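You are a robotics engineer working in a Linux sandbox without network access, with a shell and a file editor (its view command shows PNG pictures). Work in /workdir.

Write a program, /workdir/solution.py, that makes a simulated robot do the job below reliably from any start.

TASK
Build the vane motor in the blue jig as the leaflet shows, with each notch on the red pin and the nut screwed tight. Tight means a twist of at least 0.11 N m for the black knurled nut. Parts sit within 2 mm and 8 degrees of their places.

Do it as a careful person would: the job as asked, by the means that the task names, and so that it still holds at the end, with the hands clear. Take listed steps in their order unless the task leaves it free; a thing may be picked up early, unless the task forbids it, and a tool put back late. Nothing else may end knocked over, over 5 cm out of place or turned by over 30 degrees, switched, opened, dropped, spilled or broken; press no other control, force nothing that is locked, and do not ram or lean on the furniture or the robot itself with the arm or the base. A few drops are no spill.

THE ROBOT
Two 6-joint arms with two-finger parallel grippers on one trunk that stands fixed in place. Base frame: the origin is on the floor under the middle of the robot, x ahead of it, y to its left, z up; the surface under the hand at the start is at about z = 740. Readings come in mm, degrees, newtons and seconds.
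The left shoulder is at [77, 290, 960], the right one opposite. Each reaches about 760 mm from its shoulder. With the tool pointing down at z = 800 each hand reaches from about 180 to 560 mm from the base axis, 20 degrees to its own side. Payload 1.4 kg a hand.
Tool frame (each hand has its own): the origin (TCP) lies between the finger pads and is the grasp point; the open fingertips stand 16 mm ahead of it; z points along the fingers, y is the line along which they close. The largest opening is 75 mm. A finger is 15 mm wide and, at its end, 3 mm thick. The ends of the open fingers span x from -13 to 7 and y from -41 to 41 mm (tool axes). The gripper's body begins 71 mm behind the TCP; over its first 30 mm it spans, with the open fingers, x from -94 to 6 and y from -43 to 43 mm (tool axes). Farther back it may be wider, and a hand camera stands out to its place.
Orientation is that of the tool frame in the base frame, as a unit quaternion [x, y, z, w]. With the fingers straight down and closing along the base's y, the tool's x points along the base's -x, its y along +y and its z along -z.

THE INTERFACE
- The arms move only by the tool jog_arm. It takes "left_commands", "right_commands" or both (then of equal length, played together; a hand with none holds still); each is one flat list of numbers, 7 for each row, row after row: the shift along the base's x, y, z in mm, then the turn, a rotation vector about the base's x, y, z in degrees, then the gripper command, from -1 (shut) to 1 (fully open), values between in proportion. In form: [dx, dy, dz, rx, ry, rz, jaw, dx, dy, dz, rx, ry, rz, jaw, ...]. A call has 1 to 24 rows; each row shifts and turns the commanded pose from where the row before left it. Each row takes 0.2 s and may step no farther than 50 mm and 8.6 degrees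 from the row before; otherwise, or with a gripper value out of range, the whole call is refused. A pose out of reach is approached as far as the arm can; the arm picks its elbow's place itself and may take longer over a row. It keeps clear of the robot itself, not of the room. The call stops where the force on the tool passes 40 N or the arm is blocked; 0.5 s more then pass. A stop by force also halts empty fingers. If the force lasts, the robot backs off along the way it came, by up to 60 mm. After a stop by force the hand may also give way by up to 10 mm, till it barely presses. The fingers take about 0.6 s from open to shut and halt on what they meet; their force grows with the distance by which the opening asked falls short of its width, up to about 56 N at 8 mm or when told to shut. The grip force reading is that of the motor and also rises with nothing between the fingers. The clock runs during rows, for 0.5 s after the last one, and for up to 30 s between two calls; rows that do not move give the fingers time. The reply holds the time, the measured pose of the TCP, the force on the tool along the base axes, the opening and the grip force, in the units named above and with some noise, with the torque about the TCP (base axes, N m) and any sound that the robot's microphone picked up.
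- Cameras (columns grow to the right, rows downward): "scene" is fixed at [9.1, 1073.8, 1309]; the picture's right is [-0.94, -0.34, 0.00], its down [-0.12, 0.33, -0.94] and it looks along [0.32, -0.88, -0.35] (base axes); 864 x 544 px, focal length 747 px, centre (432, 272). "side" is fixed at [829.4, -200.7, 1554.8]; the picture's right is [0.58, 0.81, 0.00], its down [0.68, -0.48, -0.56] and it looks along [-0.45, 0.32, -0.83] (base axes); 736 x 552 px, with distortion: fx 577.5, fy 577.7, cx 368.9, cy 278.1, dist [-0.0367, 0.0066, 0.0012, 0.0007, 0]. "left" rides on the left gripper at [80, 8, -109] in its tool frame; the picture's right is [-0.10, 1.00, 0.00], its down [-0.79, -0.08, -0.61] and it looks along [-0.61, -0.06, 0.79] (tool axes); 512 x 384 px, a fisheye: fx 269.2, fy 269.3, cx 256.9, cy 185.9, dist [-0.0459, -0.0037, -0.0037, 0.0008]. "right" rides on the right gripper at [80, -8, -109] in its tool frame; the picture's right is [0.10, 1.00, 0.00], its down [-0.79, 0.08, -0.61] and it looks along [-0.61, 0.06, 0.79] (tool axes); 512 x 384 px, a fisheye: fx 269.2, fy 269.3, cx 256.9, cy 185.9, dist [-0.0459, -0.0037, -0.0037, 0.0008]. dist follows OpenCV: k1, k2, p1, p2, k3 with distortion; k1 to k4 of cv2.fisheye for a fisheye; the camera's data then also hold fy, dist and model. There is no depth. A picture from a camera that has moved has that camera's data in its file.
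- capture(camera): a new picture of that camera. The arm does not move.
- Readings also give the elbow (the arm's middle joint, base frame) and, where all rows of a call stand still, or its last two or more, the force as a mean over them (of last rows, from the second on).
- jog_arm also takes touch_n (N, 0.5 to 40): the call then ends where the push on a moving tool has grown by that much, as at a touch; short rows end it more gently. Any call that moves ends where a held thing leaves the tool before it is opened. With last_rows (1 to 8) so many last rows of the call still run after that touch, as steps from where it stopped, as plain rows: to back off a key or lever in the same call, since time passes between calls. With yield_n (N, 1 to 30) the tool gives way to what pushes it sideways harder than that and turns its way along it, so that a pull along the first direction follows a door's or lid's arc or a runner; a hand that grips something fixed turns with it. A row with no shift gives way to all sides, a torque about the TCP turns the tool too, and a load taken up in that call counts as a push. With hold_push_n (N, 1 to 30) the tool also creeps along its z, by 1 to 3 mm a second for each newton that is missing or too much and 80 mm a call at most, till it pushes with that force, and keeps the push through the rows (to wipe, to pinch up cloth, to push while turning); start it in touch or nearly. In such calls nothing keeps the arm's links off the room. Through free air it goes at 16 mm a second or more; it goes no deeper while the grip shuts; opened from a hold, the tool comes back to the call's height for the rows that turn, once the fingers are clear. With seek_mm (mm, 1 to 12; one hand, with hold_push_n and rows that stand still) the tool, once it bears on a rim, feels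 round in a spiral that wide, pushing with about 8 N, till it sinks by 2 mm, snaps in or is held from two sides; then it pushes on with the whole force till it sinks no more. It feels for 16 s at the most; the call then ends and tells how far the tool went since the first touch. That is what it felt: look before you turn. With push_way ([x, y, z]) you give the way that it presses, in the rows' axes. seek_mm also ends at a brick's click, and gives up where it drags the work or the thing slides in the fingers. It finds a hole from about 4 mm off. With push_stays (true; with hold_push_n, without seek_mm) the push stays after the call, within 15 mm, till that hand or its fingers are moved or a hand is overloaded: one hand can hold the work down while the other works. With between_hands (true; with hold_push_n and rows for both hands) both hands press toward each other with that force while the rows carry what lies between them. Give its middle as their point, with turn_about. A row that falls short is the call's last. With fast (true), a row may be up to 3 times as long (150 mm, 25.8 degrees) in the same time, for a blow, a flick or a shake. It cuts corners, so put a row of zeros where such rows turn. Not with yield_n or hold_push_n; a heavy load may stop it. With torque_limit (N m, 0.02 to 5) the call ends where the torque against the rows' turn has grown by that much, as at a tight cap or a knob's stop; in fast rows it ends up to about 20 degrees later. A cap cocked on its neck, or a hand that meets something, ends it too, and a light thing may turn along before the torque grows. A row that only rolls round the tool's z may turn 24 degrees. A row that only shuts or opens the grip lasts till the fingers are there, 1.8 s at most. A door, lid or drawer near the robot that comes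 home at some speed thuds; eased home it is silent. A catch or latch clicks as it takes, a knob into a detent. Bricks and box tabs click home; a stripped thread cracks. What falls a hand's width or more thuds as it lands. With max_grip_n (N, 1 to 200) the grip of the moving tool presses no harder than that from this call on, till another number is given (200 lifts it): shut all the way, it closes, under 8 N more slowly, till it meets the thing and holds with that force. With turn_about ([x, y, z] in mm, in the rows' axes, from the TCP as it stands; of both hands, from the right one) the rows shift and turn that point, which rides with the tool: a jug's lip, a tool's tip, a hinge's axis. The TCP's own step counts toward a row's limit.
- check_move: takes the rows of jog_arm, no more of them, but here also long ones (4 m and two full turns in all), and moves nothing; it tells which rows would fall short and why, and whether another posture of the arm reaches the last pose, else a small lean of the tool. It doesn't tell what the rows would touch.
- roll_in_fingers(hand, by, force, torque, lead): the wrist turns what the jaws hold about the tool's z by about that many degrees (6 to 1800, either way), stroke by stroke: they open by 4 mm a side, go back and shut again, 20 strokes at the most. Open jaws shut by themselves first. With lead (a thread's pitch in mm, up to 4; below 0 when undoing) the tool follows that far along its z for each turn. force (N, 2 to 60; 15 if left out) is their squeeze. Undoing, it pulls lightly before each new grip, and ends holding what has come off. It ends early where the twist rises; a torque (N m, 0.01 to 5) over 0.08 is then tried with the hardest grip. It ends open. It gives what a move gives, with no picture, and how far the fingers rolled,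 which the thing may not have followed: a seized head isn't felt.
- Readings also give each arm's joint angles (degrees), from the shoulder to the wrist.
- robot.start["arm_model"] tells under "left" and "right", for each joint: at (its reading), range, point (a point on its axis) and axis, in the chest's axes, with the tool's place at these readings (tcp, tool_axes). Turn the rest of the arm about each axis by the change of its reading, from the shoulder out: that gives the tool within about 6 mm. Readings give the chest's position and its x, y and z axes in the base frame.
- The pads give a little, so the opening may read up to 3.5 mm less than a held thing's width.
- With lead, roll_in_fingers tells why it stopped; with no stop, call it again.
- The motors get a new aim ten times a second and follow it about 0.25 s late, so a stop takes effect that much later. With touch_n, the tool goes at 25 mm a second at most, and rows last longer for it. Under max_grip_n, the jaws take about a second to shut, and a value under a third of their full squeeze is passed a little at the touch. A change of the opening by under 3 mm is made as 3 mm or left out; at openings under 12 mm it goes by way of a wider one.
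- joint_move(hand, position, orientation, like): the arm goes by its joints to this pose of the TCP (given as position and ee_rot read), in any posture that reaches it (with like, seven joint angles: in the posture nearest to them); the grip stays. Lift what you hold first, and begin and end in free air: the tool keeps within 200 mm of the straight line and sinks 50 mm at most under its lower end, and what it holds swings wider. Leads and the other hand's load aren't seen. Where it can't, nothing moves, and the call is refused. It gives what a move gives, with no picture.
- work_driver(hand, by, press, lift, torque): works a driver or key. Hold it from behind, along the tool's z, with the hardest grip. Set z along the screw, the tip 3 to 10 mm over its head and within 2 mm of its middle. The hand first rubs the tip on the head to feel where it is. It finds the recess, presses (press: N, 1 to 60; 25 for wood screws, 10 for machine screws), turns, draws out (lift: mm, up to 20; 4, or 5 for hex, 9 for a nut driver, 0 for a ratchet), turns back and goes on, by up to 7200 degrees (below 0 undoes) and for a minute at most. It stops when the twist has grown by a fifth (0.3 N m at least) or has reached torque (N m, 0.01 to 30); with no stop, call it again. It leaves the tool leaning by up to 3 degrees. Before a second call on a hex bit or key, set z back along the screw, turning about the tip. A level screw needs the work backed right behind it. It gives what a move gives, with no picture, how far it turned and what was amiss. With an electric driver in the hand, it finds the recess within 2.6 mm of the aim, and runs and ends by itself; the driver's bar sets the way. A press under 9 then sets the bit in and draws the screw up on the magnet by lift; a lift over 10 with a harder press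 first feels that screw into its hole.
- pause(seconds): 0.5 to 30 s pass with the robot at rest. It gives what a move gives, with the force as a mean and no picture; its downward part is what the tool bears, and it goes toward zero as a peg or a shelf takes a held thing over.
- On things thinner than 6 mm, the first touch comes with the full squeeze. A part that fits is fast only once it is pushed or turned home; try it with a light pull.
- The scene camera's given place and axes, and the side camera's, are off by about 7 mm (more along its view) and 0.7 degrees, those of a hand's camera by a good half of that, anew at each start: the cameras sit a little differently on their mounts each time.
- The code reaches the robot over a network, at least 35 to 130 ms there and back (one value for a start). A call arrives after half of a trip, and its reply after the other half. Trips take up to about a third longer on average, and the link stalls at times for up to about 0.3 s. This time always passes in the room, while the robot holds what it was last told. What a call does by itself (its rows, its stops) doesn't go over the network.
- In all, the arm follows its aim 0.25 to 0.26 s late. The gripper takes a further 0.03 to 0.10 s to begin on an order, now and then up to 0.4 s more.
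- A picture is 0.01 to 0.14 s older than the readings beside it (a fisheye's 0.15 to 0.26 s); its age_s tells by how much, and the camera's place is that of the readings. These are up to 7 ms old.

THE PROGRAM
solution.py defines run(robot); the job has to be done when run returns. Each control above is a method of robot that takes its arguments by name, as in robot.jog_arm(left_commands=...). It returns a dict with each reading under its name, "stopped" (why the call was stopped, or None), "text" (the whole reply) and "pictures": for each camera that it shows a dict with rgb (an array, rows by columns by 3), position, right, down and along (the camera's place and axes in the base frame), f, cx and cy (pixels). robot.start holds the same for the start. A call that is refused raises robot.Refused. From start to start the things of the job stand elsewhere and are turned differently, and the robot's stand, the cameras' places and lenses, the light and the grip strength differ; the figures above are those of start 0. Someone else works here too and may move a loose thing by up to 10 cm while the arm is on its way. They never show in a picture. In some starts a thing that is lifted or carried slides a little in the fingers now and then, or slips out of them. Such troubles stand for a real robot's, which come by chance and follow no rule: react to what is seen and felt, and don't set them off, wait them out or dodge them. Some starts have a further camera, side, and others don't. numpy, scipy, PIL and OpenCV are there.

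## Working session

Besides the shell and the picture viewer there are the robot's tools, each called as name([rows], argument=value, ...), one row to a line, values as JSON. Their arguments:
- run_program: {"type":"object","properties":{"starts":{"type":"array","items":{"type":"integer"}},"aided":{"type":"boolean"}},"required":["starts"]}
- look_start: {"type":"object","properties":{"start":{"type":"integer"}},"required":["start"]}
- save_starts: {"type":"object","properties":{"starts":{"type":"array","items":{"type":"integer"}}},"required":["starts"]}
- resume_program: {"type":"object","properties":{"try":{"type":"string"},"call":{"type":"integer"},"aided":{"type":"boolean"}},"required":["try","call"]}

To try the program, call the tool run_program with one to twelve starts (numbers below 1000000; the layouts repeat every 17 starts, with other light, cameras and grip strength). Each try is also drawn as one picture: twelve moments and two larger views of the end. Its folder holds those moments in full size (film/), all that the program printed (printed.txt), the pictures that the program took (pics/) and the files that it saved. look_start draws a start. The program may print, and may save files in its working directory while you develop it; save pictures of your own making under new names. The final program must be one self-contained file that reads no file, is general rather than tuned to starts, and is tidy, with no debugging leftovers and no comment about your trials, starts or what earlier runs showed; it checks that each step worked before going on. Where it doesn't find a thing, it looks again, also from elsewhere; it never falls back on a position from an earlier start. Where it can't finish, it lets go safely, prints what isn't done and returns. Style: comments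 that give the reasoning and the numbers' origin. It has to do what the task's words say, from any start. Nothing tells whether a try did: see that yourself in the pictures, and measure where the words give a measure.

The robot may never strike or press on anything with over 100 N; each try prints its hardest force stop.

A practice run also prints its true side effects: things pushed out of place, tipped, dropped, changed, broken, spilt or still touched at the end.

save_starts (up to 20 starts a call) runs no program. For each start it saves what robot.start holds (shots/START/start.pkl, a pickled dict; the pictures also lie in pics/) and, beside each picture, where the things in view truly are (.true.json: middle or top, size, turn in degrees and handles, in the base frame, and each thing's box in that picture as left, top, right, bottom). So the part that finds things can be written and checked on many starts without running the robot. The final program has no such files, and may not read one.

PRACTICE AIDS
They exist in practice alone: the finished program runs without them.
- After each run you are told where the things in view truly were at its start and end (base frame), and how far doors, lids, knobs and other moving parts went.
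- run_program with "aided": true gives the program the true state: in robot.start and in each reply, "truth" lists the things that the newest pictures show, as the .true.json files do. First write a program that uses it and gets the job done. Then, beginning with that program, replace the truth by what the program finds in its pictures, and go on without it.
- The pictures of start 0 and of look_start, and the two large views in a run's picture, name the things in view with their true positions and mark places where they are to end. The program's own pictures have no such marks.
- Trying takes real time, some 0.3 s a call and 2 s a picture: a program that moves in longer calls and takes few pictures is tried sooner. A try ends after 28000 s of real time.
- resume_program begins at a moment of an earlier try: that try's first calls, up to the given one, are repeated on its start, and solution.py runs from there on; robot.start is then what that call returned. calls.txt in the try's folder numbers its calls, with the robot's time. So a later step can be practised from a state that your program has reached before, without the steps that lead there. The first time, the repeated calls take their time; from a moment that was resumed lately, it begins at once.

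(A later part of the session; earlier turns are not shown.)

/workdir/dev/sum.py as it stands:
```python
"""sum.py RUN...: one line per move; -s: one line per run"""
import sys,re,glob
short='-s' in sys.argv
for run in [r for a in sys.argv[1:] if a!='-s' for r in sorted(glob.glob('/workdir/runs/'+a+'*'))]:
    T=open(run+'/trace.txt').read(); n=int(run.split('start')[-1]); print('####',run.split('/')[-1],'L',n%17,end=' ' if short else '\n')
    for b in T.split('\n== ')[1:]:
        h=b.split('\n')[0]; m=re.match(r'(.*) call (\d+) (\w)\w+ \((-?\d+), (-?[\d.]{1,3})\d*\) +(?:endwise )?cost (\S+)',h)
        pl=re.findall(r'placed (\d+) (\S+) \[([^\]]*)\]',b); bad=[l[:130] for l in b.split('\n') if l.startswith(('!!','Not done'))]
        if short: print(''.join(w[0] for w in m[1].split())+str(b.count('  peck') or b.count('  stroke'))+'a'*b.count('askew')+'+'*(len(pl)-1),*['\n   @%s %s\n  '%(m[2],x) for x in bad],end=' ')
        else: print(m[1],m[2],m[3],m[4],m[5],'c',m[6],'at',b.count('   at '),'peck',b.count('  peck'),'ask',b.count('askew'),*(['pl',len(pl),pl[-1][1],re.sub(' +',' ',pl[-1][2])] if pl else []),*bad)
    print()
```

run_program(starts=[239,240,241,242,243,244,245,246,247,248,249,250], aided=true)

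```text
start 239: the program ran to its end; ended at 979 s after 485 calls; force stops 0; side effects: none; picture: runs/045_start239/film.png
truly, at the start (base frame, mm): ball bearing middle [322.0, -99.0, 744.0], turned -117.0 degrees; bronze end plate middle [358.0, 225.0, 745.0], turned -86.0 degrees; ball bearing middle [454.0, -171.0, 744.0], turned 55.0 degrees; bronze end plate middle [586.0, 159.0, 745.0], turned -17.0 degrees; dark motor cylinder middle [395.0, 93.0, 752.0], turned -53.0 degrees; slotted rotor middle [578.0, -128.0, 778.0], turned 1.0 degrees; fibre vane middle [525.0, -29.0, 755.0], turned -91.0 degrees; fibre vane middle [491.0, -29.0, 755.0], turned -91.0 degrees; fibre vane middle [457.0, -28.0, 755.0], turned -91.0 degrees; fibre vane middle [423.0, -27.0, 755.0], turned -91.0 degrees; black knurled nut middle [495.0, 192.0, 748.0], turned 79.0 degrees; blue tray middle [420.0, 572.0, 771.0], turned -90.0 degrees; nylon parts holder middle [503.0, -29.0, 756.0], turned 89.0 degrees; fine P400 sanding disc middle [590.0, 373.0, 761.0], turned 115.0 degrees; wooden bar holder middle [603.0, 572.0, 768.0], turned -90.0 degrees; yellow-taped bundle middle [185.0, -480.0, 758.0], turned -179.0 degrees
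truly, at the end (base frame, mm): ball bearing middle [500.0, 100.0, 765.0], turned 89.0 degrees; bronze end plate middle [500.0, 100.0, 769.0], turned -90.0 degrees; ball bearing middle [500.0, 100.0, 807.0], turned 145.0 degrees; bronze end plate middle [500.0, 100.0, 803.0], turned -89.0 degrees; dark motor cylinder middle [500.0, 100.0, 786.0], turned -90.0 degrees; slotted rotor middle [500.0, 100.0, 786.0], turned 86.0 degrees; fibre vane middle [516.0, 99.0, 785.0], turned 176.0 degrees; fibre vane middle [484.0, 102.0, 785.0], turned 176.0 degrees; fibre vane middle [501.0, 115.0, 785.0], turned 86.0 degrees; fibre vane middle [499.0, 85.0, 785.0], turned -94.0 degrees; black knurled nut middle [500.0, 100.0, 819.0], turned -153.0 degrees; yellow-taped bundle middle [185.0, -480.0, 758.0], turned -179.0 degrees; red-taped bundle middle [115.0, -480.0, 758.0], turned -180.0 degrees; blue-taped bundle middle [45.0, -480.0, 758.0], turned 179.0 degrees; blue tray middle [420.0, 572.0, 771.0], turned -90.0 degrees; fine P400 sanding disc middle [590.0, 373.0, 761.0], turned 115.0 degrees
calls 485 cpu 184

start 240: the program ran to its end; ended at 1081 s after 564 calls; force stops 0; side effects: none; picture: runs/045_start240/film.png
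truly, at the start (base frame, mm): ball bearing middle [606.0, -93.0, 744.0], turned 19.0 degrees; bronze end plate middle [458.0, 66.0, 745.0], turned -85.0 degrees; ball bearing middle [370.0, -82.0, 744.0], turned -81.0 degrees; bronze end plate middle [595.0, 93.0, 745.0], turned -5.0 degrees; dark motor cylinder middle [571.0, 9.0, 752.0], turned 49.0 degrees; slotted rotor middle [380.0, 1.0, 778.0], turned 178.0 degrees; fibre vane middle [495.0, -202.0, 755.0], turned -109.0 degrees; fibre vane middle [463.0, -190.0, 755.0], turned -109.0 degrees; fibre vane middle [431.0, -179.0, 755.0], turned -109.0 degrees; fibre vane middle [399.0, -168.0, 755.0], turned -109.0 degrees; black knurled nut middle [487.0, -297.0, 748.0], turned 28.0 degrees; blue tray middle [420.0, 422.0, 771.0], turned -90.0 degrees; nylon parts holder middle [475.0, -194.0, 756.0], turned 71.0 degrees; wooden bar holder middle [603.0, 422.0, 768.0], turned -90.0 degrees; fine P400 sanding disc middle [590.0, 223.0, 761.0], turned 115.0 degrees
truly, at the end (base frame, mm): ball bearing middle [500.0, -50.0, 807.0], turned 108.0 degrees; bronze end plate middle [500.0, -51.0, 769.0], turned -90.0 degrees; ball bearing middle [500.0, -50.0, 765.0], turned 9.0 degrees; bronze end plate middle [500.0, -50.0, 803.0], turned -90.0 degrees; dark motor cylinder middle [501.0, -50.0, 786.0], turned -90.0 degrees; slotted rotor middle [500.0, -50.0, 786.0], turned 176.0 degrees; fibre vane middle [514.0, -51.0, 785.0], turned 176.0 degrees; fibre vane middle [499.0, -65.0, 785.0], turned 86.0 degrees; fibre vane middle [484.0, -49.0, 785.0], turned 176.0 degrees; fibre vane middle [501.0, -35.0, 785.0], turned -94.0 degrees; black knurled nut middle [500.0, -50.0, 819.0], turned -168.0 degrees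; blue tray middle [420.0, 422.0, 771.0], turned -90.0 degrees; nylon parts holder middle [474.0, -194.0, 756.0], turned 71.0 degrees; yellow-taped bundle middle [185.0, -630.0, 758.0], turned -179.0 degrees; red-taped bundle middle [115.0, -630.0, 758.0], turned -180.0 degrees; fine P400 sanding disc middle [590.0, 223.0, 761.0], turned 115.0 degrees
calls 564 cpu 183

start 241: the program ran to its end; ended at 889 s after 474 calls; force stops 0; side effects: none; picture: runs/045_start241/film.png
truly, at the start (base frame, mm): ball bearing middle [430.0, -280.0, 744.0], turned 125.0 degrees; bronze end plate middle [443.0, 110.0, 745.0], turned -68.0 degrees; ball bearing middle [545.0, 40.0, 744.0], turned -153.0 degrees; bronze end plate middle [527.0, 127.0, 745.0], turned -89.0 degrees; dark motor cylinder middle [376.0, -5.0, 752.0], turned -25.0 degrees; slotted rotor middle [296.0, -176.0, 778.0], turned -91.0 degrees; fibre vane middle [454.0, -170.0, 755.0], turned -88.0 degrees; fibre vane middle [420.0, -172.0, 755.0], turned -88.0 degrees; fibre vane middle [386.0, -173.0, 755.0], turned -88.0 degrees; fibre vane middle [352.0, -174.0, 755.0], turned -88.0 degrees; black knurled nut middle [272.0, -35.0, 748.0], turned 94.0 degrees; blue tray middle [370.0, 472.0, 771.0], turned -90.0 degrees; nylon parts holder middle [432.0, -171.0, 756.0], turned 92.0 degrees; wooden bar holder middle [553.0, 472.0, 768.0], turned -90.0 degrees; fine P400 sanding disc middle [540.0, 273.0, 761.0], turned 115.0 degrees; leaflet middle [693.0, -49.0, 873.0], turned -91.0 degrees
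truly, at the end (base frame, mm): ball bearing middle [450.0, 0.0, 765.0], turned -146.0 degrees; bronze end plate middle [450.0, 0.0, 769.0], turned -90.0 degrees; ball bearing middle [450.0, 0.0, 807.0], turned -64.0 degrees; bronze end plate middle [450.0, 0.0, 803.0], turned -89.0 degrees; dark motor cylinder middle [450.0, 0.0, 786.0], turned -91.0 degrees; slotted rotor middle [450.0, 0.0, 786.0], turned -94.0 degrees; fibre vane middle [465.0, -1.0, 785.0], turned 176.0 degrees; fibre vane middle [449.0, -16.0, 785.0], turned -94.0 degrees; fibre vane middle [433.0, 1.0, 785.0], turned 176.0 degrees; fibre vane middle [451.0, 15.0, 785.0], turned -94.0 degrees; black knurled nut middle [450.0, 0.0, 819.0], turned -179.0 degrees; blue tray middle [370.0, 472.0, 771.0], turned -90.0 degrees; nylon parts holder middle [431.0, -171.0, 756.0], turned 92.0 degrees; yellow-taped bundle middle [135.0, -580.0, 758.0], turned -179.0 degrees; fine P400 sanding disc middle [540.0, 273.0, 761.0], turned 115.0 degrees; red-taped bundle middle [65.0, -580.0, 758.0], turned -180.0 degrees
calls 474 cpu 133

start 242: the program ran to its end; ended at 897 s after 429 calls; force stops 0; side effects: none; picture: runs/045_start242/film.png
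truly, at the start (base frame, mm): ball bearing middle [433.0, 141.0, 744.0], turned -159.0 degrees; bronze end plate middle [339.0, 217.0, 745.0], turned -75.0 degrees; ball bearing middle [319.0, -101.0, 744.0], turned 79.0 degrees; bronze end plate middle [438.0, 221.0, 745.0], turned -95.0 degrees; dark motor cylinder middle [193.0, 15.0, 752.0], turned -112.0 degrees; slotted rotor middle [246.0, 108.0, 778.0], turned -23.0 degrees; fibre vane middle [369.0, -33.0, 755.0], turned -97.0 degrees; fibre vane middle [335.0, -29.0, 755.0], turned -97.0 degrees; fibre vane middle [301.0, -24.0, 755.0], turned -97.0 degrees; fibre vane middle [267.0, -20.0, 755.0], turned -97.0 degrees; black knurled nut middle [256.0, -117.0, 748.0], turned -57.0 degrees; nylon parts holder middle [347.0, -30.0, 756.0], turned 83.0 degrees; leaflet middle [597.0, 3.0, 873.0], turned -91.0 degrees; fine P400 sanding disc middle [440.0, 373.0, 761.0], turned 115.0 degrees; medium P240 sanding disc middle [585.0, 369.0, 761.0], turned 95.0 degrees
truly, at the end (base frame, mm): ball bearing middle [350.0, 100.0, 765.0], turned -164.0 degrees; bronze end plate middle [350.0, 100.0, 769.0], turned -90.0 degrees; ball bearing middle [350.0, 100.0, 807.0], turned 171.0 degrees; bronze end plate middle [350.0, 100.0, 803.0], turned -90.0 degrees; dark motor cylinder middle [351.0, 100.0, 786.0], turned -90.0 degrees; slotted rotor middle [350.0, 100.0, 786.0], turned -4.0 degrees; fibre vane middle [364.0, 99.0, 785.0], turned -4.0 degrees; fibre vane middle [349.0, 85.0, 785.0], turned -93.0 degrees; fibre vane middle [335.0, 101.0, 785.0], turned -3.0 degrees; fibre vane middle [351.0, 115.0, 785.0], turned -94.0 degrees; black knurled nut middle [350.0, 100.0, 819.0], turned 31.0 degrees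; fine P400 sanding disc middle [440.0, 373.0, 761.0], turned 115.0 degrees; blue tray middle [270.0, 572.0, 771.0], turned -90.0 degrees; yellow-taped bundle middle [35.0, -480.0, 758.0], turned -179.0 degrees; wooden bar holder middle [453.0, 572.0, 768.0], turned -90.0 degrees; medium P240 sanding disc middle [585.0, 369.0, 761.0], turned 95.0 degrees
calls 429 cpu 136

start 243: the program ran to its end; ended at 817 s after 386 calls; force stops 0; side effects: none; picture: runs/045_start243/film.png
truly, at the start (base frame, mm): ball bearing middle [287.0, -116.0, 744.0], turned -13.0 degrees; bronze end plate middle [238.0, 113.0, 745.0], turned -105.0 degrees; ball bearing middle [279.0, -53.0, 744.0], turned 36.0 degrees; bronze end plate middle [324.0, 98.0, 745.0], turned 91.0 degrees; dark motor cylinder middle [466.0, 198.0, 752.0], turned 36.0 degrees; slotted rotor middle [459.0, -118.0, 778.0], turned -125.0 degrees; fibre vane middle [454.0, -12.0, 755.0], turned -76.0 degrees; fibre vane middle [421.0, -20.0, 755.0], turned -76.0 degrees; fibre vane middle [389.0, -28.0, 755.0], turned -76.0 degrees; fibre vane middle [356.0, -37.0, 755.0], turned -76.0 degrees; black knurled nut middle [421.0, -213.0, 748.0], turned -34.0 degrees; nylon parts holder middle [433.0, -17.0, 756.0], turned 104.0 degrees; fine P400 sanding disc middle [490.0, 373.0, 761.0], turned 115.0 degrees; leaflet middle [651.0, -18.0, 873.0], turned -89.0 degrees
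truly, at the end (base frame, mm): ball bearing middle [400.0, 100.0, 807.0], turned 77.0 degrees; bronze end plate middle [400.0, 100.0, 769.0], turned -90.0 degrees; ball bearing middle [400.0, 100.0, 765.0], turned 127.0 degrees; bronze end plate middle [400.0, 100.0, 803.0], turned -90.0 degrees; dark motor cylinder middle [400.0, 100.0, 786.0], turned -90.0 degrees; slotted rotor middle [400.0, 100.0, 786.0], turned -94.0 degrees; fibre vane middle [383.0, 102.0, 785.0], turned -4.0 degrees; fibre vane middle [416.0, 99.0, 785.0], turned -4.0 degrees; fibre vane middle [399.0, 85.0, 785.0], turned -94.0 degrees; fibre vane middle [401.0, 115.0, 785.0], turned 86.0 degrees; black knurled nut middle [400.0, 100.0, 819.0], turned 54.0 degrees; yellow-taped bundle middle [85.0, -480.0, 758.0], turned -179.0 degrees; fine P400 sanding disc middle [490.0, 373.0, 761.0], turned 115.0 degrees; blue tray middle [320.0, 572.0, 771.0], turned -90.0 degrees; red-taped bundle middle [15.0, -480.0, 758.0], turned -180.0 degrees; wooden bar holder middle [503.0, 572.0, 768.0], turned -90.0 degrees
calls 386 cpu 138

start 244: the program ran to its end; ended at 986 s after 512 calls; force stops 0; side effects: none; picture: runs/045_start244/film.png
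truly, at the start (base frame, mm): ball bearing middle [396.0, -180.0, 744.0], turned -59.0 degrees; bronze end plate middle [478.0, 164.0, 745.0], turned -105.0 degrees; ball bearing middle [591.0, 12.0, 744.0], turned -156.0 degrees; bronze end plate middle [591.0, 98.0, 745.0], turned 57.0 degrees; dark motor cylinder middle [308.0, 115.0, 752.0], turned 87.0 degrees; slotted rotor middle [486.0, -214.0, 778.0], turned -144.0 degrees; fibre vane middle [458.0, -73.0, 755.0], turned -96.0 degrees; fibre vane middle [424.0, -69.0, 755.0], turned -96.0 degrees; fibre vane middle [390.0, -65.0, 755.0], turned -96.0 degrees; fibre vane middle [357.0, -61.0, 755.0], turned -96.0 degrees; black knurled nut middle [421.0, 96.0, 748.0], turned 16.0 degrees; nylon parts holder middle [436.0, -70.0, 756.0], turned 84.0 degrees; fine P400 sanding disc middle [590.0, 323.0, 761.0], turned 115.0 degrees; blue tray middle [420.0, 522.0, 771.0], turned -90.0 degrees
truly, at the end (base frame, mm): ball bearing middle [500.0, 50.0, 765.0], turned 58.0 degrees; bronze end plate middle [500.0, 50.0, 769.0], turned -90.0 degrees; ball bearing middle [500.0, 50.0, 807.0], turned -64.0 degrees; bronze end plate middle [500.0, 50.0, 803.0], turned -90.0 degrees; dark motor cylinder middle [501.0, 50.0, 786.0], turned -89.0 degrees; slotted rotor middle [500.0, 50.0, 786.0], turned -94.0 degrees; fibre vane middle [484.0, 52.0, 785.0], turned 176.0 degrees; fibre vane middle [514.0, 49.0, 785.0], turned -4.0 degrees; fibre vane middle [499.0, 36.0, 785.0], turned -94.0 degrees; fibre vane middle [501.0, 65.0, 785.0], turned 86.0 degrees; black knurled nut middle [500.0, 50.0, 819.0], turned 144.0 degrees; yellow-taped bundle middle [185.0, -530.0, 758.0], turned -179.0 degrees; red-taped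 bundle middle [115.0, -530.0, 758.0], turned -180.0 degrees; blue tray middle [420.0, 522.0, 771.0], turned -90.0 degrees; blue-taped bundle middle [45.0, -530.0, 758.0], turned 179.0 degrees; fine P400 sanding disc middle [590.0, 323.0, 761.0], turned 115.0 degrees
calls 512 cpu 157

start 245: the program ran to its end; ended at 418 s after 169 calls; force stops 0; side effects: none; picture: runs/045_start245/film.png
truly, at the start (base frame, mm): ball bearing middle [544.0, 148.0, 744.0], turned -94.0 degrees; bronze end plate middle [439.0, 205.0, 745.0], turned -78.0 degrees; ball bearing middle [372.0, 25.0, 744.0], turned -138.0 degrees; bronze end plate middle [540.0, 62.0, 745.0], turned 125.0 degrees; dark motor cylinder middle [273.0, 35.0, 752.0], turned -19.0 degrees; slotted rotor middle [362.0, 47.0, 778.0], turned 122.0 degrees; fibre vane middle [477.0, -74.0, 755.0], turned -102.0 degrees; fibre vane middle [444.0, -67.0, 755.0], turned -102.0 degrees; fibre vane middle [411.0, -60.0, 755.0], turned -102.0 degrees; fibre vane middle [377.0, -53.0, 755.0], turned -102.0 degrees; black knurled nut middle [387.0, -198.0, 748.0], turned 153.0 degrees; nylon parts holder middle [456.0, -70.0, 756.0], turned 78.0 degrees; fine P400 sanding disc middle [540.0, 373.0, 761.0], turned 115.0 degrees; yellow-taped bundle middle [135.0, -480.0, 758.0], turned -179.0 degrees; leaflet middle [700.0, 37.0, 873.0], turned -90.0 degrees
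truly, at the end (base frame, mm): ball bearing middle [544.0, 148.0, 744.0], turned -94.0 degrees; bronze end plate middle [450.0, 99.0, 769.0], turned -90.0 degrees; ball bearing middle [450.0, 100.0, 765.0], turned -19.0 degrees; bronze end plate middle [540.0, 62.0, 745.0], turned 125.0 degrees; dark motor cylinder middle [273.0, 35.0, 752.0], turned -19.0 degrees; slotted rotor middle [361.0, 83.0, 763.0], turned -144.0 degrees; fibre vane middle [477.0, -74.0, 755.0], turned -102.0 degrees; fibre vane middle [444.0, -67.0, 755.0], turned -102.0 degrees; fibre vane middle [411.0, -60.0, 755.0], turned -102.0 degrees; fibre vane middle [377.0, -53.0, 755.0], turned -102.0 degrees; black knurled nut middle [387.0, -198.0, 748.0], turned 153.0 degrees; yellow-taped bundle middle [135.0, -480.0, 758.0], turned -179.0 degrees; red-taped bundle middle [65.0, -480.0, 758.0], turned -180.0 degrees; blue tray middle [370.0, 572.0, 771.0], turned -90.0 degrees; blue-taped bundle middle [-5.0, -480.0, 758.0], turned 179.0 degrees; fine P400 sanding disc middle [540.0, 373.0, 761.0], turned 115.0 degrees
Not done: fit the rotor, fit the cylinder, fit the vane, fit the vane, fit the vane, fit the vane, fit the upper plate, fit the bearing, fit the nut, tighten the nut. Stopped because the rotor is not in sight.
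calls 169 cpu 268

start 246: the program ran to its end; ended at 840 s after 415 calls; force stops 0; side effects: none; picture: runs/045_start246/film.png
truly, at the start (base frame, mm): ball bearing middle [529.0, -197.0, 744.0], turned 69.0 degrees; bronze end plate middle [341.0, 217.0, 745.0], turned -70.0 degrees; ball bearing middle [411.0, 204.0, 744.0], turned -179.0 degrees; bronze end plate middle [493.0, 234.0, 745.0], turned 22.0 degrees; dark motor cylinder middle [537.0, 84.0, 752.0], turned 71.0 degrees; slotted rotor middle [319.0, 99.0, 778.0], turned 39.0 degrees; fibre vane middle [502.0, -41.0, 755.0], turned -106.0 degrees; fibre vane middle [469.0, -32.0, 755.0], turned -106.0 degrees; fibre vane middle [436.0, -23.0, 755.0], turned -106.0 degrees; fibre vane middle [403.0, -14.0, 755.0], turned -106.0 degrees; black knurled nut middle [306.0, -112.0, 748.0], turned 176.0 degrees; nylon parts holder middle [480.0, -35.0, 756.0], turned 74.0 degrees; fine P400 sanding disc middle [540.0, 373.0, 761.0], turned 115.0 degrees; yellow-taped bundle middle [135.0, -480.0, 758.0], turned -179.0 degrees; leaflet middle [694.0, 55.0, 873.0], turned -90.0 degrees
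truly, at the end (base frame, mm): ball bearing middle [450.0, 100.0, 807.0], turned 152.0 degrees; bronze end plate middle [450.0, 100.0, 769.0], turned -90.0 degrees; ball bearing middle [450.0, 100.0, 765.0], turned 36.0 degrees; bronze end plate middle [450.0, 100.0, 803.0], turned -89.0 degrees; dark motor cylinder middle [450.0, 100.0, 786.0], turned -91.0 degrees; slotted rotor middle [450.0, 100.0, 786.0], turned 86.0 degrees; fibre vane middle [433.0, 102.0, 785.0], turned 176.0 degrees; fibre vane middle [465.0, 99.0, 785.0], turned 176.0 degrees; fibre vane middle [449.0, 85.0, 785.0], turned 86.0 degrees; fibre vane middle [451.0, 115.0, 785.0], turned 86.0 degrees; black knurled nut middle [450.0, 100.0, 819.0], turned -97.0 degrees; yellow-taped bundle middle [135.0, -480.0, 758.0], turned -179.0 degrees; red-taped bundle middle [65.0, -480.0, 758.0], turned -180.0 degrees; blue tray middle [370.0, 572.0, 771.0], turned -90.0 degrees; fine P400 sanding disc middle [540.0, 373.0, 761.0], turned 115.0 degrees; wooden bar holder middle [553.0, 572.0, 768.0], turned -90.0 degrees
calls 415 cpu 127

start 247: the program ran to its end; ended at 912 s after 418 calls; force stops 0; side effects: none; picture: runs/045_start247/film.png
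truly, at the start (base frame, mm): ball bearing middle [298.0, -234.0, 744.0], turned 157.0 degrees; bronze end plate middle [258.0, 215.0, 745.0], turned -97.0 degrees; ball bearing middle [207.0, -13.0, 744.0], turned 155.0 degrees; bronze end plate middle [436.0, 68.0, 745.0], turned 48.0 degrees; dark motor cylinder middle [233.0, 128.0, 752.0], turned 156.0 degrees; slotted rotor middle [229.0, -102.0, 778.0], turned -169.0 degrees; fibre vane middle [392.0, -29.0, 755.0], turned -91.0 degrees; fibre vane middle [358.0, -28.0, 755.0], turned -91.0 degrees; fibre vane middle [324.0, -28.0, 755.0], turned -91.0 degrees; fibre vane middle [290.0, -27.0, 755.0], turned -91.0 degrees; black knurled nut middle [233.0, 52.0, 748.0], turned 56.0 degrees; nylon parts holder middle [370.0, -29.0, 756.0], turned 89.0 degrees; leaflet middle [599.0, 43.0, 873.0], turned -89.0 degrees; fine P400 sanding disc middle [440.0, 373.0, 761.0], turned 115.0 degrees
truly, at the end (base frame, mm): ball bearing middle [350.0, 100.0, 765.0], turned -112.0 degrees; bronze end plate middle [350.0, 100.0, 769.0], turned -90.0 degrees; ball bearing middle [350.0, 100.0, 807.0], turned -116.0 degrees; bronze end plate middle [350.0, 100.0, 803.0], turned -88.0 degrees; dark motor cylinder middle [350.0, 100.0, 786.0], turned -90.0 degrees; slotted rotor middle [350.0, 100.0, 786.0], turned -94.0 degrees; fibre vane middle [365.0, 99.0, 785.0], turned -5.0 degrees; fibre vane middle [349.0, 85.0, 785.0], turned -93.0 degrees; fibre vane middle [335.0, 102.0, 785.0], turned 175.0 degrees; fibre vane middle [351.0, 115.0, 785.0], turned 86.0 degrees; black knurled nut middle [350.0, 100.0, 819.0], turned 141.0 degrees; fine P400 sanding disc middle [440.0, 373.0, 761.0], turned 115.0 degrees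; blue tray middle [270.0, 572.0, 771.0], turned -90.0 degrees; yellow-taped bundle middle [35.0, -480.0, 758.0], turned -179.0 degrees; wooden bar holder middle [453.0, 572.0, 768.0], turned -90.0 degrees; medium P240 sanding disc middle [585.0, 369.0, 761.0], turned 95.0 degrees
calls 418 cpu 159

start 248: the program ran to its end; ended at 984 s after 549 calls; force stops 0; side effects: none; picture: runs/045_start248/film.png
truly, at the start (base frame, mm): ball bearing middle [366.0, -233.0, 744.0], turned 49.0 degrees; bronze end plate middle [357.0, 114.0, 745.0], turned -83.0 degrees; ball bearing middle [585.0, -80.0, 744.0], turned -138.0 degrees; bronze end plate middle [562.0, 148.0, 745.0], turned 40.0 degrees; dark motor cylinder middle [421.0, -5.0, 752.0], turned -96.0 degrees; slotted rotor middle [561.0, -187.0, 778.0], turned -176.0 degrees; fibre vane middle [442.0, -122.0, 755.0], turned -81.0 degrees; fibre vane middle [408.0, -127.0, 755.0], turned -81.0 degrees; fibre vane middle [375.0, -133.0, 755.0], turned -81.0 degrees; fibre vane middle [341.0, -138.0, 755.0], turned -81.0 degrees; black knurled nut middle [312.0, -35.0, 748.0], turned -88.0 degrees; nylon parts holder middle [420.0, -125.0, 756.0], turned 99.0 degrees
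truly, at the end (base frame, mm): ball bearing middle [500.0, 0.0, 765.0], turned 10.0 degrees; bronze end plate middle [500.0, 0.0, 769.0], turned -89.0 degrees; ball bearing middle [500.0, 0.0, 807.0], turned -175.0 degrees; bronze end plate middle [500.0, 0.0, 803.0], turned -89.0 degrees; dark motor cylinder middle [500.0, 0.0, 786.0], turned -90.0 degrees; slotted rotor middle [500.0, 0.0, 786.0], turned -94.0 degrees; fibre vane middle [499.0, -16.0, 785.0], turned 86.0 degrees; fibre vane middle [485.0, 1.0, 785.0], turned -4.0 degrees; fibre vane middle [515.0, -1.0, 785.0], turned 176.0 degrees; fibre vane middle [501.0, 15.0, 785.0], turned -94.0 degrees; black knurled nut middle [500.0, 0.0, 819.0], turned 25.0 degrees; blue tray middle [420.0, 472.0, 771.0], turned -90.0 degrees; yellow-taped bundle middle [185.0, -580.0, 758.0], turned -179.0 degrees; red-taped bundle middle [115.0, -580.0, 758.0], turned -180.0 degrees; nylon parts holder middle [419.0, -126.0, 756.0], turned 99.0 degrees; blue-taped bundle middle [45.0, -580.0, 758.0], turned 179.0 degrees
truly, parts that move: brown tube carton left bottom flap turns from 90 (shut) to 0 (open) degrees: 0 at the start, 0 to 0 on the way, 0 at the end
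calls 549 cpu 149

start 249: the program ran to its end; ended at 812 s after 431 calls; force stops 0; side effects: none; picture: runs/045_start249/film.png
truly, at the start (base frame, mm): ball bearing middle [539.0, 68.0, 744.0], turned -131.0 degrees; bronze end plate middle [403.0, 97.0, 745.0], turned -92.0 degrees; ball bearing middle [510.0, -241.0, 744.0], turned 85.0 degrees; bronze end plate middle [496.0, 135.0, 745.0], turned 96.0 degrees; dark motor cylinder middle [311.0, -25.0, 752.0], turned -40.0 degrees; slotted rotor middle [351.0, -216.0, 778.0], turned 86.0 degrees; fibre vane middle [411.0, -136.0, 755.0], turned -92.0 degrees; fibre vane middle [377.0, -134.0, 755.0], turned -92.0 degrees; fibre vane middle [343.0, -133.0, 755.0], turned -92.0 degrees; fibre vane middle [309.0, -131.0, 755.0], turned -92.0 degrees; black knurled nut middle [297.0, 62.0, 748.0], turned -173.0 degrees; blue tray middle [370.0, 472.0, 771.0], turned -90.0 degrees; nylon parts holder middle [389.0, -135.0, 756.0], turned 88.0 degrees; wooden bar holder middle [553.0, 472.0, 768.0], turned -90.0 degrees; fine P400 sanding disc middle [540.0, 273.0, 761.0], turned 115.0 degrees
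truly, at the end (base frame, mm): ball bearing middle [450.0, 0.0, 807.0], turned 124.0 degrees; bronze end plate middle [450.0, 0.0, 769.0], turned -90.0 degrees; ball bearing middle [450.0, 0.0, 765.0], turned 174.0 degrees; bronze end plate middle [450.0, 0.0, 803.0], turned -89.0 degrees; dark motor cylinder middle [451.0, 0.0, 786.0], turned -90.0 degrees; slotted rotor middle [450.0, 0.0, 786.0], turned 176.0 degrees; fibre vane middle [451.0, 14.0, 785.0], turned -94.0 degrees; fibre vane middle [465.0, -1.0, 785.0], turned 176.0 degrees; fibre vane middle [434.0, 1.0, 785.0], turned -4.0 degrees; fibre vane middle [449.0, -15.0, 785.0], turned -94.0 degrees; black knurled nut middle [450.0, 0.0, 819.0], turned -88.0 degrees; blue tray middle [370.0, 472.0, 771.0], turned -90.0 degrees; nylon parts holder middle [387.0, -134.0, 756.0], turned 88.0 degrees; yellow-taped bundle middle [135.0, -580.0, 758.0], turned -179.0 degrees; fine P400 sanding disc middle [540.0, 273.0, 761.0], turned 115.0 degrees; red-taped bundle middle [65.0, -580.0, 758.0], turned -180.0 degrees
calls 431 cpu 131

start 250: the program ran to its end; ended at 944 s after 513 calls; force stops 0; side effects: none; picture: runs/045_start250/film.png
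truly, at the start (base frame, mm): ball bearing middle [390.0, 91.0, 744.0], turned 92.0 degrees; bronze end plate middle [449.0, 272.0, 745.0], turned -91.0 degrees; ball bearing middle [396.0, -88.0, 744.0], turned -131.0 degrees; bronze end plate middle [444.0, 162.0, 745.0], turned 116.0 degrees; dark motor cylinder middle [628.0, 179.0, 752.0], turned 109.0 degrees; slotted rotor middle [485.0, -170.0, 778.0], turned -29.0 degrees; fibre vane middle [493.0, 14.0, 755.0], turned -85.0 degrees; fibre vane middle [459.0, 11.0, 755.0], turned -85.0 degrees; fibre vane middle [425.0, 8.0, 755.0], turned -85.0 degrees; fibre vane middle [391.0, 5.0, 755.0], turned -85.0 degrees; black knurled nut middle [639.0, 29.0, 748.0], turned 23.0 degrees; nylon parts holder middle [471.0, 12.0, 756.0], turned 95.0 degrees; fine P400 sanding disc middle [640.0, 423.0, 761.0], turned 115.0 degrees; yellow-taped bundle middle [235.0, -430.0, 758.0], turned -179.0 degrees
truly, at the end (base frame, mm): ball bearing middle [550.0, 150.0, 765.0], turned -180.0 degrees; bronze end plate middle [550.0, 150.0, 769.0], turned -90.0 degrees; ball bearing middle [550.0, 150.0, 807.0], turned 117.0 degrees; bronze end plate middle [550.0, 150.0, 803.0], turned -89.0 degrees; dark motor cylinder middle [550.0, 150.0, 786.0], turned -90.0 degrees; slotted rotor middle [550.0, 150.0, 786.0], turned -4.0 degrees; fibre vane middle [565.0, 149.0, 785.0], turned -4.0 degrees; fibre vane middle [549.0, 135.0, 785.0], turned -95.0 degrees; fibre vane middle [533.0, 151.0, 785.0], turned -4.0 degrees; fibre vane middle [551.0, 166.0, 785.0], turned 86.0 degrees; black knurled nut middle [550.0, 150.0, 819.0], turned -46.0 degrees; yellow-taped bundle middle [235.0, -430.0, 758.0], turned -179.0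 degrees; red-taped bundle middle [165.0, -430.0, 758.0], turned -180.0 degrees; blue-taped bundle middle [95.0, -430.0, 758.0], turned 179.0 degrees; brown tube carton left wall middle [-50.0, -360.0, 748.0], turned to 2.0 degrees (shut 90.0, open 0.0); brown tube carton left bottom flap middle [-50.0, -273.0, 748.0], turned to 0.0 degrees (shut 90.0, open 0.0)
truly, parts that move: brown tube carton left wall turns from 90 (shut) to 0 (open) degrees: 2 at the start, 2 to 2 on the way, 2 at the end; brown tube carton left bottom flap turns from 90 (shut) to 0 (open) degrees: 0 at the start, 0 to 0 on the way, 0 at the end; brown tube carton left top flap turns from 90 (shut) to 0 (open) degrees: 0 at the start, 0 to 0 on the way, 0 at the end; brown tube carton front bottom flap turns from 90 (shut) to 0 (open) degrees: 0 at the start, 0 to 0 on the way, 0 at the end
calls 513 cpu 136
```

```bash
cd /workdir && python3 dev/sum.py -s 045; grep -v "cal \|notch" runs/045_start245/trace.txt | cut -c1-200 | tail -120
```

```text
#### 045_start239 L 1 b1 lp1 r0 r1 c2 v1+ v2+ v1 v0 v0 v1+ up0 up0 
   @280 !! the upper plate is not where it was
   up1 b0 b1 n1 s13 
#### 045_start240 L 2 b1 lp1 r1 c0 c1 v1 v1+ v4+ v1 up0 up0 
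   @261 !! the upper plate is not where it was
   up0 up0 up0 
   @299 !! STOP call 309 stopped in row 7 (right hand): the held thing left the tool; the comma []
   
   @299 !! the right arm fell short: stopped in row 7 (right hand): the held thing left the tool; the commanded pose is now the measured o
   up0 
   @318 !! STOP call 329 stopped in row 6 (right hand): the held thing left the tool; the comma []
   
   @318 !! the right arm fell short: stopped in row 6 (right hand): the held thing left the tool; the commanded pose is now the measured o
   up1 b1 n1 s14 
#### 045_start241 L 3 b1 lp1 r1 c1 v5+ v1+ v3 v1 up1 b0 b7 n1 s17 
#### 045_start242 L 4 b1 lp1 r1 c0 c1 v1 v1 v1 v1+ up1 b1 n1 s20 
#### 045_start243 L 5 b1 lp1 r1 c1 v1 v1+ v1 v1 up0 
   @199 !! the upper plate is not where it was
   up1 b1 n1 s14 
#### 045_start244 L 6 b24 
   @38 !! the bearing does not go in
   b1 lp1 r0 r1 c1 v1a+ v1 v3+ v5 up0 up1 b1 
   @351 !! adrift 356 [ -3.6   2.2 -13.8   0.5   0.9   0.1] [ 27.  71.  42.  36.  76. -23.]
   n1+ s13 
   @404 !! bias 437 [-0.  -0.  -1.   0.6 -0.  -0.1]
   
#### 045_start245 L 7 b1 lp1 roif0 
   @116 !! the rotor is not where it was
   
   @116 Not done: fit the rotor, fit the cylinder, fit the vane, fit the vane, fit the vane, fit the vane, fit the upper plate, fit the be
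   
#### 045_start246 L 8 b1 lp1 r1 c1 v1 v1 v2 v1 up1 b10aa n1 s15 
#### 045_start247 L 9 b3 lp0aa 
   @62 !! the lower plate sits askew in the fingers
   lp0 lp1 r1 c0 
   @130 !! STOP call 136 out of reach ['right hand out of reach, approached as far as the arm can: row 2 (row 2: the arm would meet the ot
   
   @130 !! the right arm fell short: out of reach
   c1 v1 v1 v1+ v1 up0 
   @236 !! STOP call 245 stopped in row 8 (left hand): the held thing left the tool; the comman []
   
   @236 !! the left arm fell short: stopped in row 8 (left hand): the held thing left the tool; the commanded pose is now the measured one
   up1 b0 b1 n0 n1+ s14 
#### 045_start248 L 10 b7a lp2 
   @80 !! adrift 89 [ 2.8 -0.8 12.4 -1.1 -1.5  0.2] [ 26.  63.  39.  75.  81. 106.]
   r1 c0 c1 v1 v1 v1 v1+ up0 up1 b1a n1+ s20 
#### 045_start249 L 11 b1 lp1 r1 c2 v1+ v1+ v1++ v1 up1 b0 b1 n1 s14 
   @317 !! bias 362 [ 0.   0.1 -1.1  0.6  0.   0. ]
   
#### 045_start250 L 12 b1a lp1 r0 r1 c0 c1 v1+ v1+ 
   @177 !! bias 202 [ 0.   0.1 -1.1  0.5 -0.   0.1]
   v1a+ v1 up1 b1 n1++ s13 
   @346 !! adrift 376 [ -4.   -0.6 -11.4   0.2   1.   -0.2] [ 15.  61.  46.  75.  96. 111.]
   
    fallen rotor [373.   59.5] 1.09 [(0.42, 6), (0.33, -9)] [0.39 0.41] -0.03
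    fallen rotor [610. 190.] 1.06 [(0.55, -119), (0.47, 40)] [0.44 0.46] 0.11
    fallen rotor [610.   68.5] 1.01 [(0.39, -29), (0.37, -123)] [0.38 0.33] -0.11
     nut [ 395.5 -197. ] 0.38 [(0.75, 0), (0.88, 0)]  0.7
     nut [635.5  58. ] 0.22 [(0.4, 0), (0.41, 0)]  0.12
     nut [ 389.5 -170. ] 0.21 [(0.29, 0), (0.39, 0)]  0.05
     rotor [373.   47.5] 0.39 [(0.37, 0), (0.35, 33)]  0.25
     rotor [ 208.  -207.5] 0.2 [(0.24, 41), (0.22, 80)]  -0.07
     rotor [ 518.5 -105.5] 0.2 [(0.36, 39), (0.35, 86)]  0.06
    fallen rotor [373.   59.5] 1.09 [(0.42, 6), (0.33, -9)] [0.39 0.41] -0.03
    fallen rotor [610. 190.] 1.06 [(0.55, -119), (0.47, 40)] [0.44 0.46] 0.11
    fallen rotor [610.   68.5] 1.01 [(0.39, -29), (0.37, -123)] [0.38 0.33] -0.11
  jig views [15, 14]
     holder [433. -62.] 0.83 [(0.97, -13), (0.95, -13)] [0.97 0.97] 1.19
     holder [506.5 -80. ] 0.58 [(0.87, 167), (0.6, 167)] [0.79 0.79] 0.39
     holder [652. 235.] 0.4 [(0.58, 180), (0.57, 179)] [0.48 0.47] -0.7
     lower plate [451. 205.] 0.78 [(0.9, 101), (0.89, 101)]  1.18
     lower plate [551.5  61. ] 0.76 [(0.35, 0), (0.37, 82)]  0.62
     lower plate [266.5 299.5] 0.13 [(0.26, -120), (0.31, 153)]  -0.09
     upper plate [551.5  61. ] 0.76 [(0.88, -55), (0.9, -55)]  1.15
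     upper plate [266.5 299.5] 0.13 [(0.17, -121), (0.27, 148)]  -0.16
     bearing [554.5 146.5] 0.76 [(0.92, 0), (0.93, 0)]  1.19
     bearing [383.5  25. ] 0.64 [(0.61, 0), (0.92, 0)]  1.07
     bearing [434.5  41.5] 0.2 [(0.19, 0), (0.22, 0)]  -0.08
     bearing [383.5  25. ] 0.64 [(0.61, 0), (0.92, 0)]  1.07
     bearing [434.5  41.5] 0.2 [(0.19, 0), (0.22, 0)]  -0.08
     bearing [430.  158.5] 0.2 [(0.25, 0), (0.21, 0)]  -0.06
     cylinder [284.5  35.5] 0.7 [(0.98, 162), (0.98, 163)]  1.18
     cylinder [560.5 -92. ] 0.24 [(0.41, -63), (0.36, 30)]  0.13
     cylinder [ 620.5 -147.5] 0.22 [(0.4, 115), (0.41, 99)]  0.13
     rotor [373.   47.5] 0.26 [(0.3, 74), (0.37, 62)]  0.1
     rotor [521.5 -60.5] 0.19 [(0.32, 19), (0.34, 57)]  0.03
     rotor [190.  341.5] 0.19 [(0.15, 31), (0.31, 19)]  -0.08
    fallen rotor [373.   77.5] 1.16 [(0.36, 67), (0.39, -172)] [0.38 0.39] -0.09
    fallen rotor [610.  182.5] 1.07 [(0.43, -91), (0.5, 88)] [0.4  0.53] 0.32
    fallen rotor [494.5 -54.5] 1.05 [(0.44, 121), (0.49, -30)] [0.46 0.42] 0.13
     nut [ 397. -197.] 0.49 [(0.76, 0), (0.88, 0)]  0.81
     nut [635.5  58. ] 0.21 [(0.44, 0), (0.38, 0)]  0.12
     nut [254.5 292. ] 0.19 [(0.29, 0), (0.23, 0)]  -0.05
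     rotor [373.   47.5] 0.26 [(0.3, 74), (0.37, 62)]  0.1
     rotor [521.5 -60.5] 0.19 [(0.32, 19), (0.34, 57)]  0.03
     rotor [190.  341.5] 0.19 [(0.15, 31), (0.31, 19)]  -0.08
    fallen rotor [373.   77.5] 1.16 [(0.36, 67), (0.39, -172)] [0.38 0.39] -0.09
    fallen rotor [610.  182.5] 1.07 [(0.43, -91), (0.5, 88)] [0.4  0.53] 0.32
    fallen rotor [494.5 -54.5] 1.05 [(0.44, 121), (0.49, -30)] [0.46 0.42] 0.13
   pockets [np.float64(0.02), np.float64(0.4)]
== bearing call 76 left (0, 1.0)  cost 0.1 at [382.  27.] to [461. 100. 761.] yaws [-36, 84]
   felt 202 0.7 [-0.8  0.4  1.3  0.   0.  -0. ] level 742.2 [-1.5, 1.2, 5.8]
   at [0.2 0.3 0.1] [-0.1 -0.1  0.2]
   gripped 26.1 50.1
   held 165 0.78 [-0.3 -0.1 -0.1 -0.3  0.   0.1] total [ 0.2 -0.1  0.1 -0.4  0.2  0.5]  0.78
   held 164 0.79 [-0.2  0.2 -0.1  0.2 -0.4 -0.1] total [ 0.   0.1  0.1 -0.2 -0.2  0.5]  0.75
   jig 559 0.95 [ 0.7 -0.1  0.2 -0.1 -0.2  0.3] tilt 0.23
   held 165 0.72 [-0.1  0.1  0.   0.1 -0.  -0. ] total [ 0.2  0.1  0.1 -0.4  0.1  0.5]  0.72
   jig 576 0.91 [-0.4 -0.6  0.3 -0.   0.  -0.1] tilt 0.22
  over 3 [-0.2 -0.3  7.   0.5 -0.1  0. ] [0. 0.]  
  peck [ 0.8  0.7 -0.5  0.9 -0.5  0. ] [-1.3, 1.0, 3.0]
   held 164 0.7 [ 0.2 -0.   0.1  0.3  0.3 -0.1] total [ 0.4 -0.1  0.3 -0.2  0.5  0.4]  0.66
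   jig 563 0.88 [-0.5  0.1 -0.2  0.   0.1 -0. ] tilt 0.15
   jig 677 0.89 [ 0.6 -0.3  0.2 -0.  -0.1 -0.1] tilt 0.23
  placed 182 0.79 [-0.4  0.2 -0.6 -0.  -0.6  0. ] [([450.0, 100.0, 765.0], -19.0, 0)]
== lower plate call 97 left (0, 1.0)  cost 0.1 at [450. 204.] to [461. 100. 764.] yaws [83, 72]
   at [-1.   0.4  0.2] [ 0.   0.2 -0.2]
   gripped 57.3 49.5
   held 165 0.81 [ 1.6 -0.1  0.4 -0.  -0.8  0.1] total [ 0.8 -0.1  0.7  0.2 -0.7 -0. ]  0.81
   held 162 0.81 [ 0.1  0.  -0.2  0.1  0.2 -0.2] total [ 1.  -0.1  0.5  0.3 -0.6 -0.3]  0.81
   jig 484 0.94 [-0.4 -1.4  0.5 -0.4  0.   0.1] tilt 0.37
   held 164 0.85 [ 0.1  0.  -0.2  0.1  0.2 -0. ] total [ 1.  -0.1  0.5  0.2 -0.5 -0.1]  0.84
   jig 438 0.95 [-0.3 -1.   0.2  0.1  0.   0. ] tilt 0.28
  over 43 [ 0.4 -0.6 48.3 -0.1  0.1 -0.2] [0. 0.]  
  peck [ 1.2  0.3 38.5  0.7 -0.  -0. ] [-0.3, -0.1, 0.1]
  lower [ 0.1 -0.6 23.6 -0.1 -0.1  0.1] [0.4, 1.0, -0.9]
  lower [ 1.2  0.6  7.9 -0.1 -0.1 -0. ] [-2.0, 0.4, -0.6]
  lower [ 0.  -0.1 -0.8 -0.1 -0.1 -0.1] [0.3, 1.2, 2.2]
   held 166 0.82 [ 0.1 -0.  -0.2  0.1 -0.3  0.1] total [ 0.9 -0.1  0.5  0.3 -1.   0.1]  0.81
   jig 503 0.92 [-0.   0.   0.2  0.1 -0.1 -0.2] tilt 0.18
   jig 597 0.81 [ 0.2  0.6 -0.2  0.  -0.  -0. ] tilt 0.19
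  placed 171 0.88 [-0.1 -0.3 -0.5  0.3  0.2 -0.1] [([450.0, 99.0, 769.0], -90.0, 180)]
== rotor off its foot call 116 left (24, 3.0)  cost 11.5 at [610. 182.] to [316. -44. 740.] yaws [0, 45]
   ends 172 0.39 0.12
   ends -9 0.38 0.02
Trying again, because the rotor is not where it was.
!! the rotor is not where it was
     rotor [469. -11.] 0.38 [(0.34, 42), (0.59, 19)]  0.35
     rotor [361. 145.] 0.33 [(0.3, 13), (0.0, 0)]  -0.02
     rotor [524.5  -6.5] 0.33 [(0.38, 68), (0.4, 20)]  0.22
    fallen rotor [617.5 191.5] 1.12 [(0.37, -152), (0.4, 115)] [0.39 0.39] -0.08
    fallen rotor [608.5  49. ] 1.0 [(0.25, -27), (0.47, 89)] [0.31 0.41] -0.03
    fallen rotor [524.5  76. ] 0.95 [(0.49, 95), (0.35, -129)] [0.44 0.37] 0.06
     rotor [469. -11.] 0.38 [(0.34, 42), (0.59, 19)]  0.35
     rotor [361. 145.] 0.33 [(0.3, 13), (0.0, 0)]  -0.02
     rotor [524.5  -6.5] 0.33 [(0.38, 68), (0.4, 20)]  0.22
    fallen rotor [617.5 191.5] 1.12 [(0.37, -152), (0.4, 115)] [0.39 0.39] -0.08
    fallen rotor [608.5  49. ] 1.0 [(0.25, -27), (0.47, 89)] [0.31 0.41] -0.03
    fallen rotor [524.5  76. ] 0.95 [(0.49, 95), (0.35, -129)] [0.44 0.37] 0.06
     rotor [391. -29.] 0.34 [(0.38, 28), (0.35, 45)]  0.2
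     rotor [ 377.5 -146. ] 0.29 [(0.3, 79), (0.34, 6)]  0.11
     rotor [193.  125.5] 0.29 [(0.22, 57), (0.0, 20)]  -0.1
    fallen rotor [371.5  80.5] 1.18 [(0.51, -25), (0.42, -29)] [0.48 0.43] 0.19
    fallen rotor [616. 190.] 1.15 [(0.34, -157), (0.42, 16)] [0.38 0.36] -0.11
    fallen rotor [610.   53.5] 1.03 [(0.24, 63), (0.43, -78)] [0.36 0.39] -0.09
     rotor [193.  125.5] 0.29 [(0.22, 57), (0.32, 43)]  0.05
     rotor [173.5 173.5] 0.24 [(0.26, 89), (0.46, 9)]  0.1
     rotor [ 176.5 -209. ] 0.23 [(0.28, 36), (0.26, 0)]  -0.0
    fallen rotor [373.   83.5] 1.2 [(0.51, -25), (0.44, -164)] [0.42 0.45] 0.08
    fallen rotor [616. 190.] 1.14 [(0.34, -157), (0.42, 16)] [0.38 0.36] -0.11
    fallen rotor [373. -47.] 1.06 [(0.26, -10), (0.38, -19)] [0.41 0.38] -0.04
     rotor [193.  125.5] 0.29 [(0.22, 57), (0.32, 43)]  0.05
     rotor [ 370.  -147.5] 0.27 [(0.19, 50), (0.29, 1)]  0.01
     rotor [193. 301.] 0.25 [(0.14, 29), (0.26, 79)]  -0.05
    fallen rotor [374.5  82. ] 1.22 [(0.44, 102), (0.45, -84)] [0.41 0.44] 0.07
    fallen rotor [614.5 188.5] 1.14 [(0.44, -147), (0.34, 16)] [0.41 0.34] -0.04
    fallen rotor [373. -47.] 1.1 [(0.46, -13), (0.26, -10)] [0.38 0.4 ] -0.07
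     rotor [191.5 125.5] 0.26 [(0.23, 56), (0.25, 57)]  0.0
     rotor [191.5 343. ] 0.24 [(0.15, 51), (0.24, 4)]  -0.07
     rotor [193. 301.] 0.24 [(0.14, 29), (0.26, 79)]  -0.07
    fallen rotor [374.5  85. ] 1.23 [(0.43, 8), (0.42, 103)] [0.42 0.39] -0.01
    fallen rotor [614.5 188.5] 1.14 [(0.44, -147), (0.34, 16)] [0.41 0.34] -0.04
    fallen rotor [373. -47.] 1.11 [(0.46, -13), (0.26, -10)] [0.4  0.37] -0.05
Not done: fit the rotor, fit the cylinder, fit the vane, fit the vane, fit the vane, fit the vane, fit the upper plate, fit the bearing, fit the nut, tighten the nut. Stopped because the rotor is not 
```

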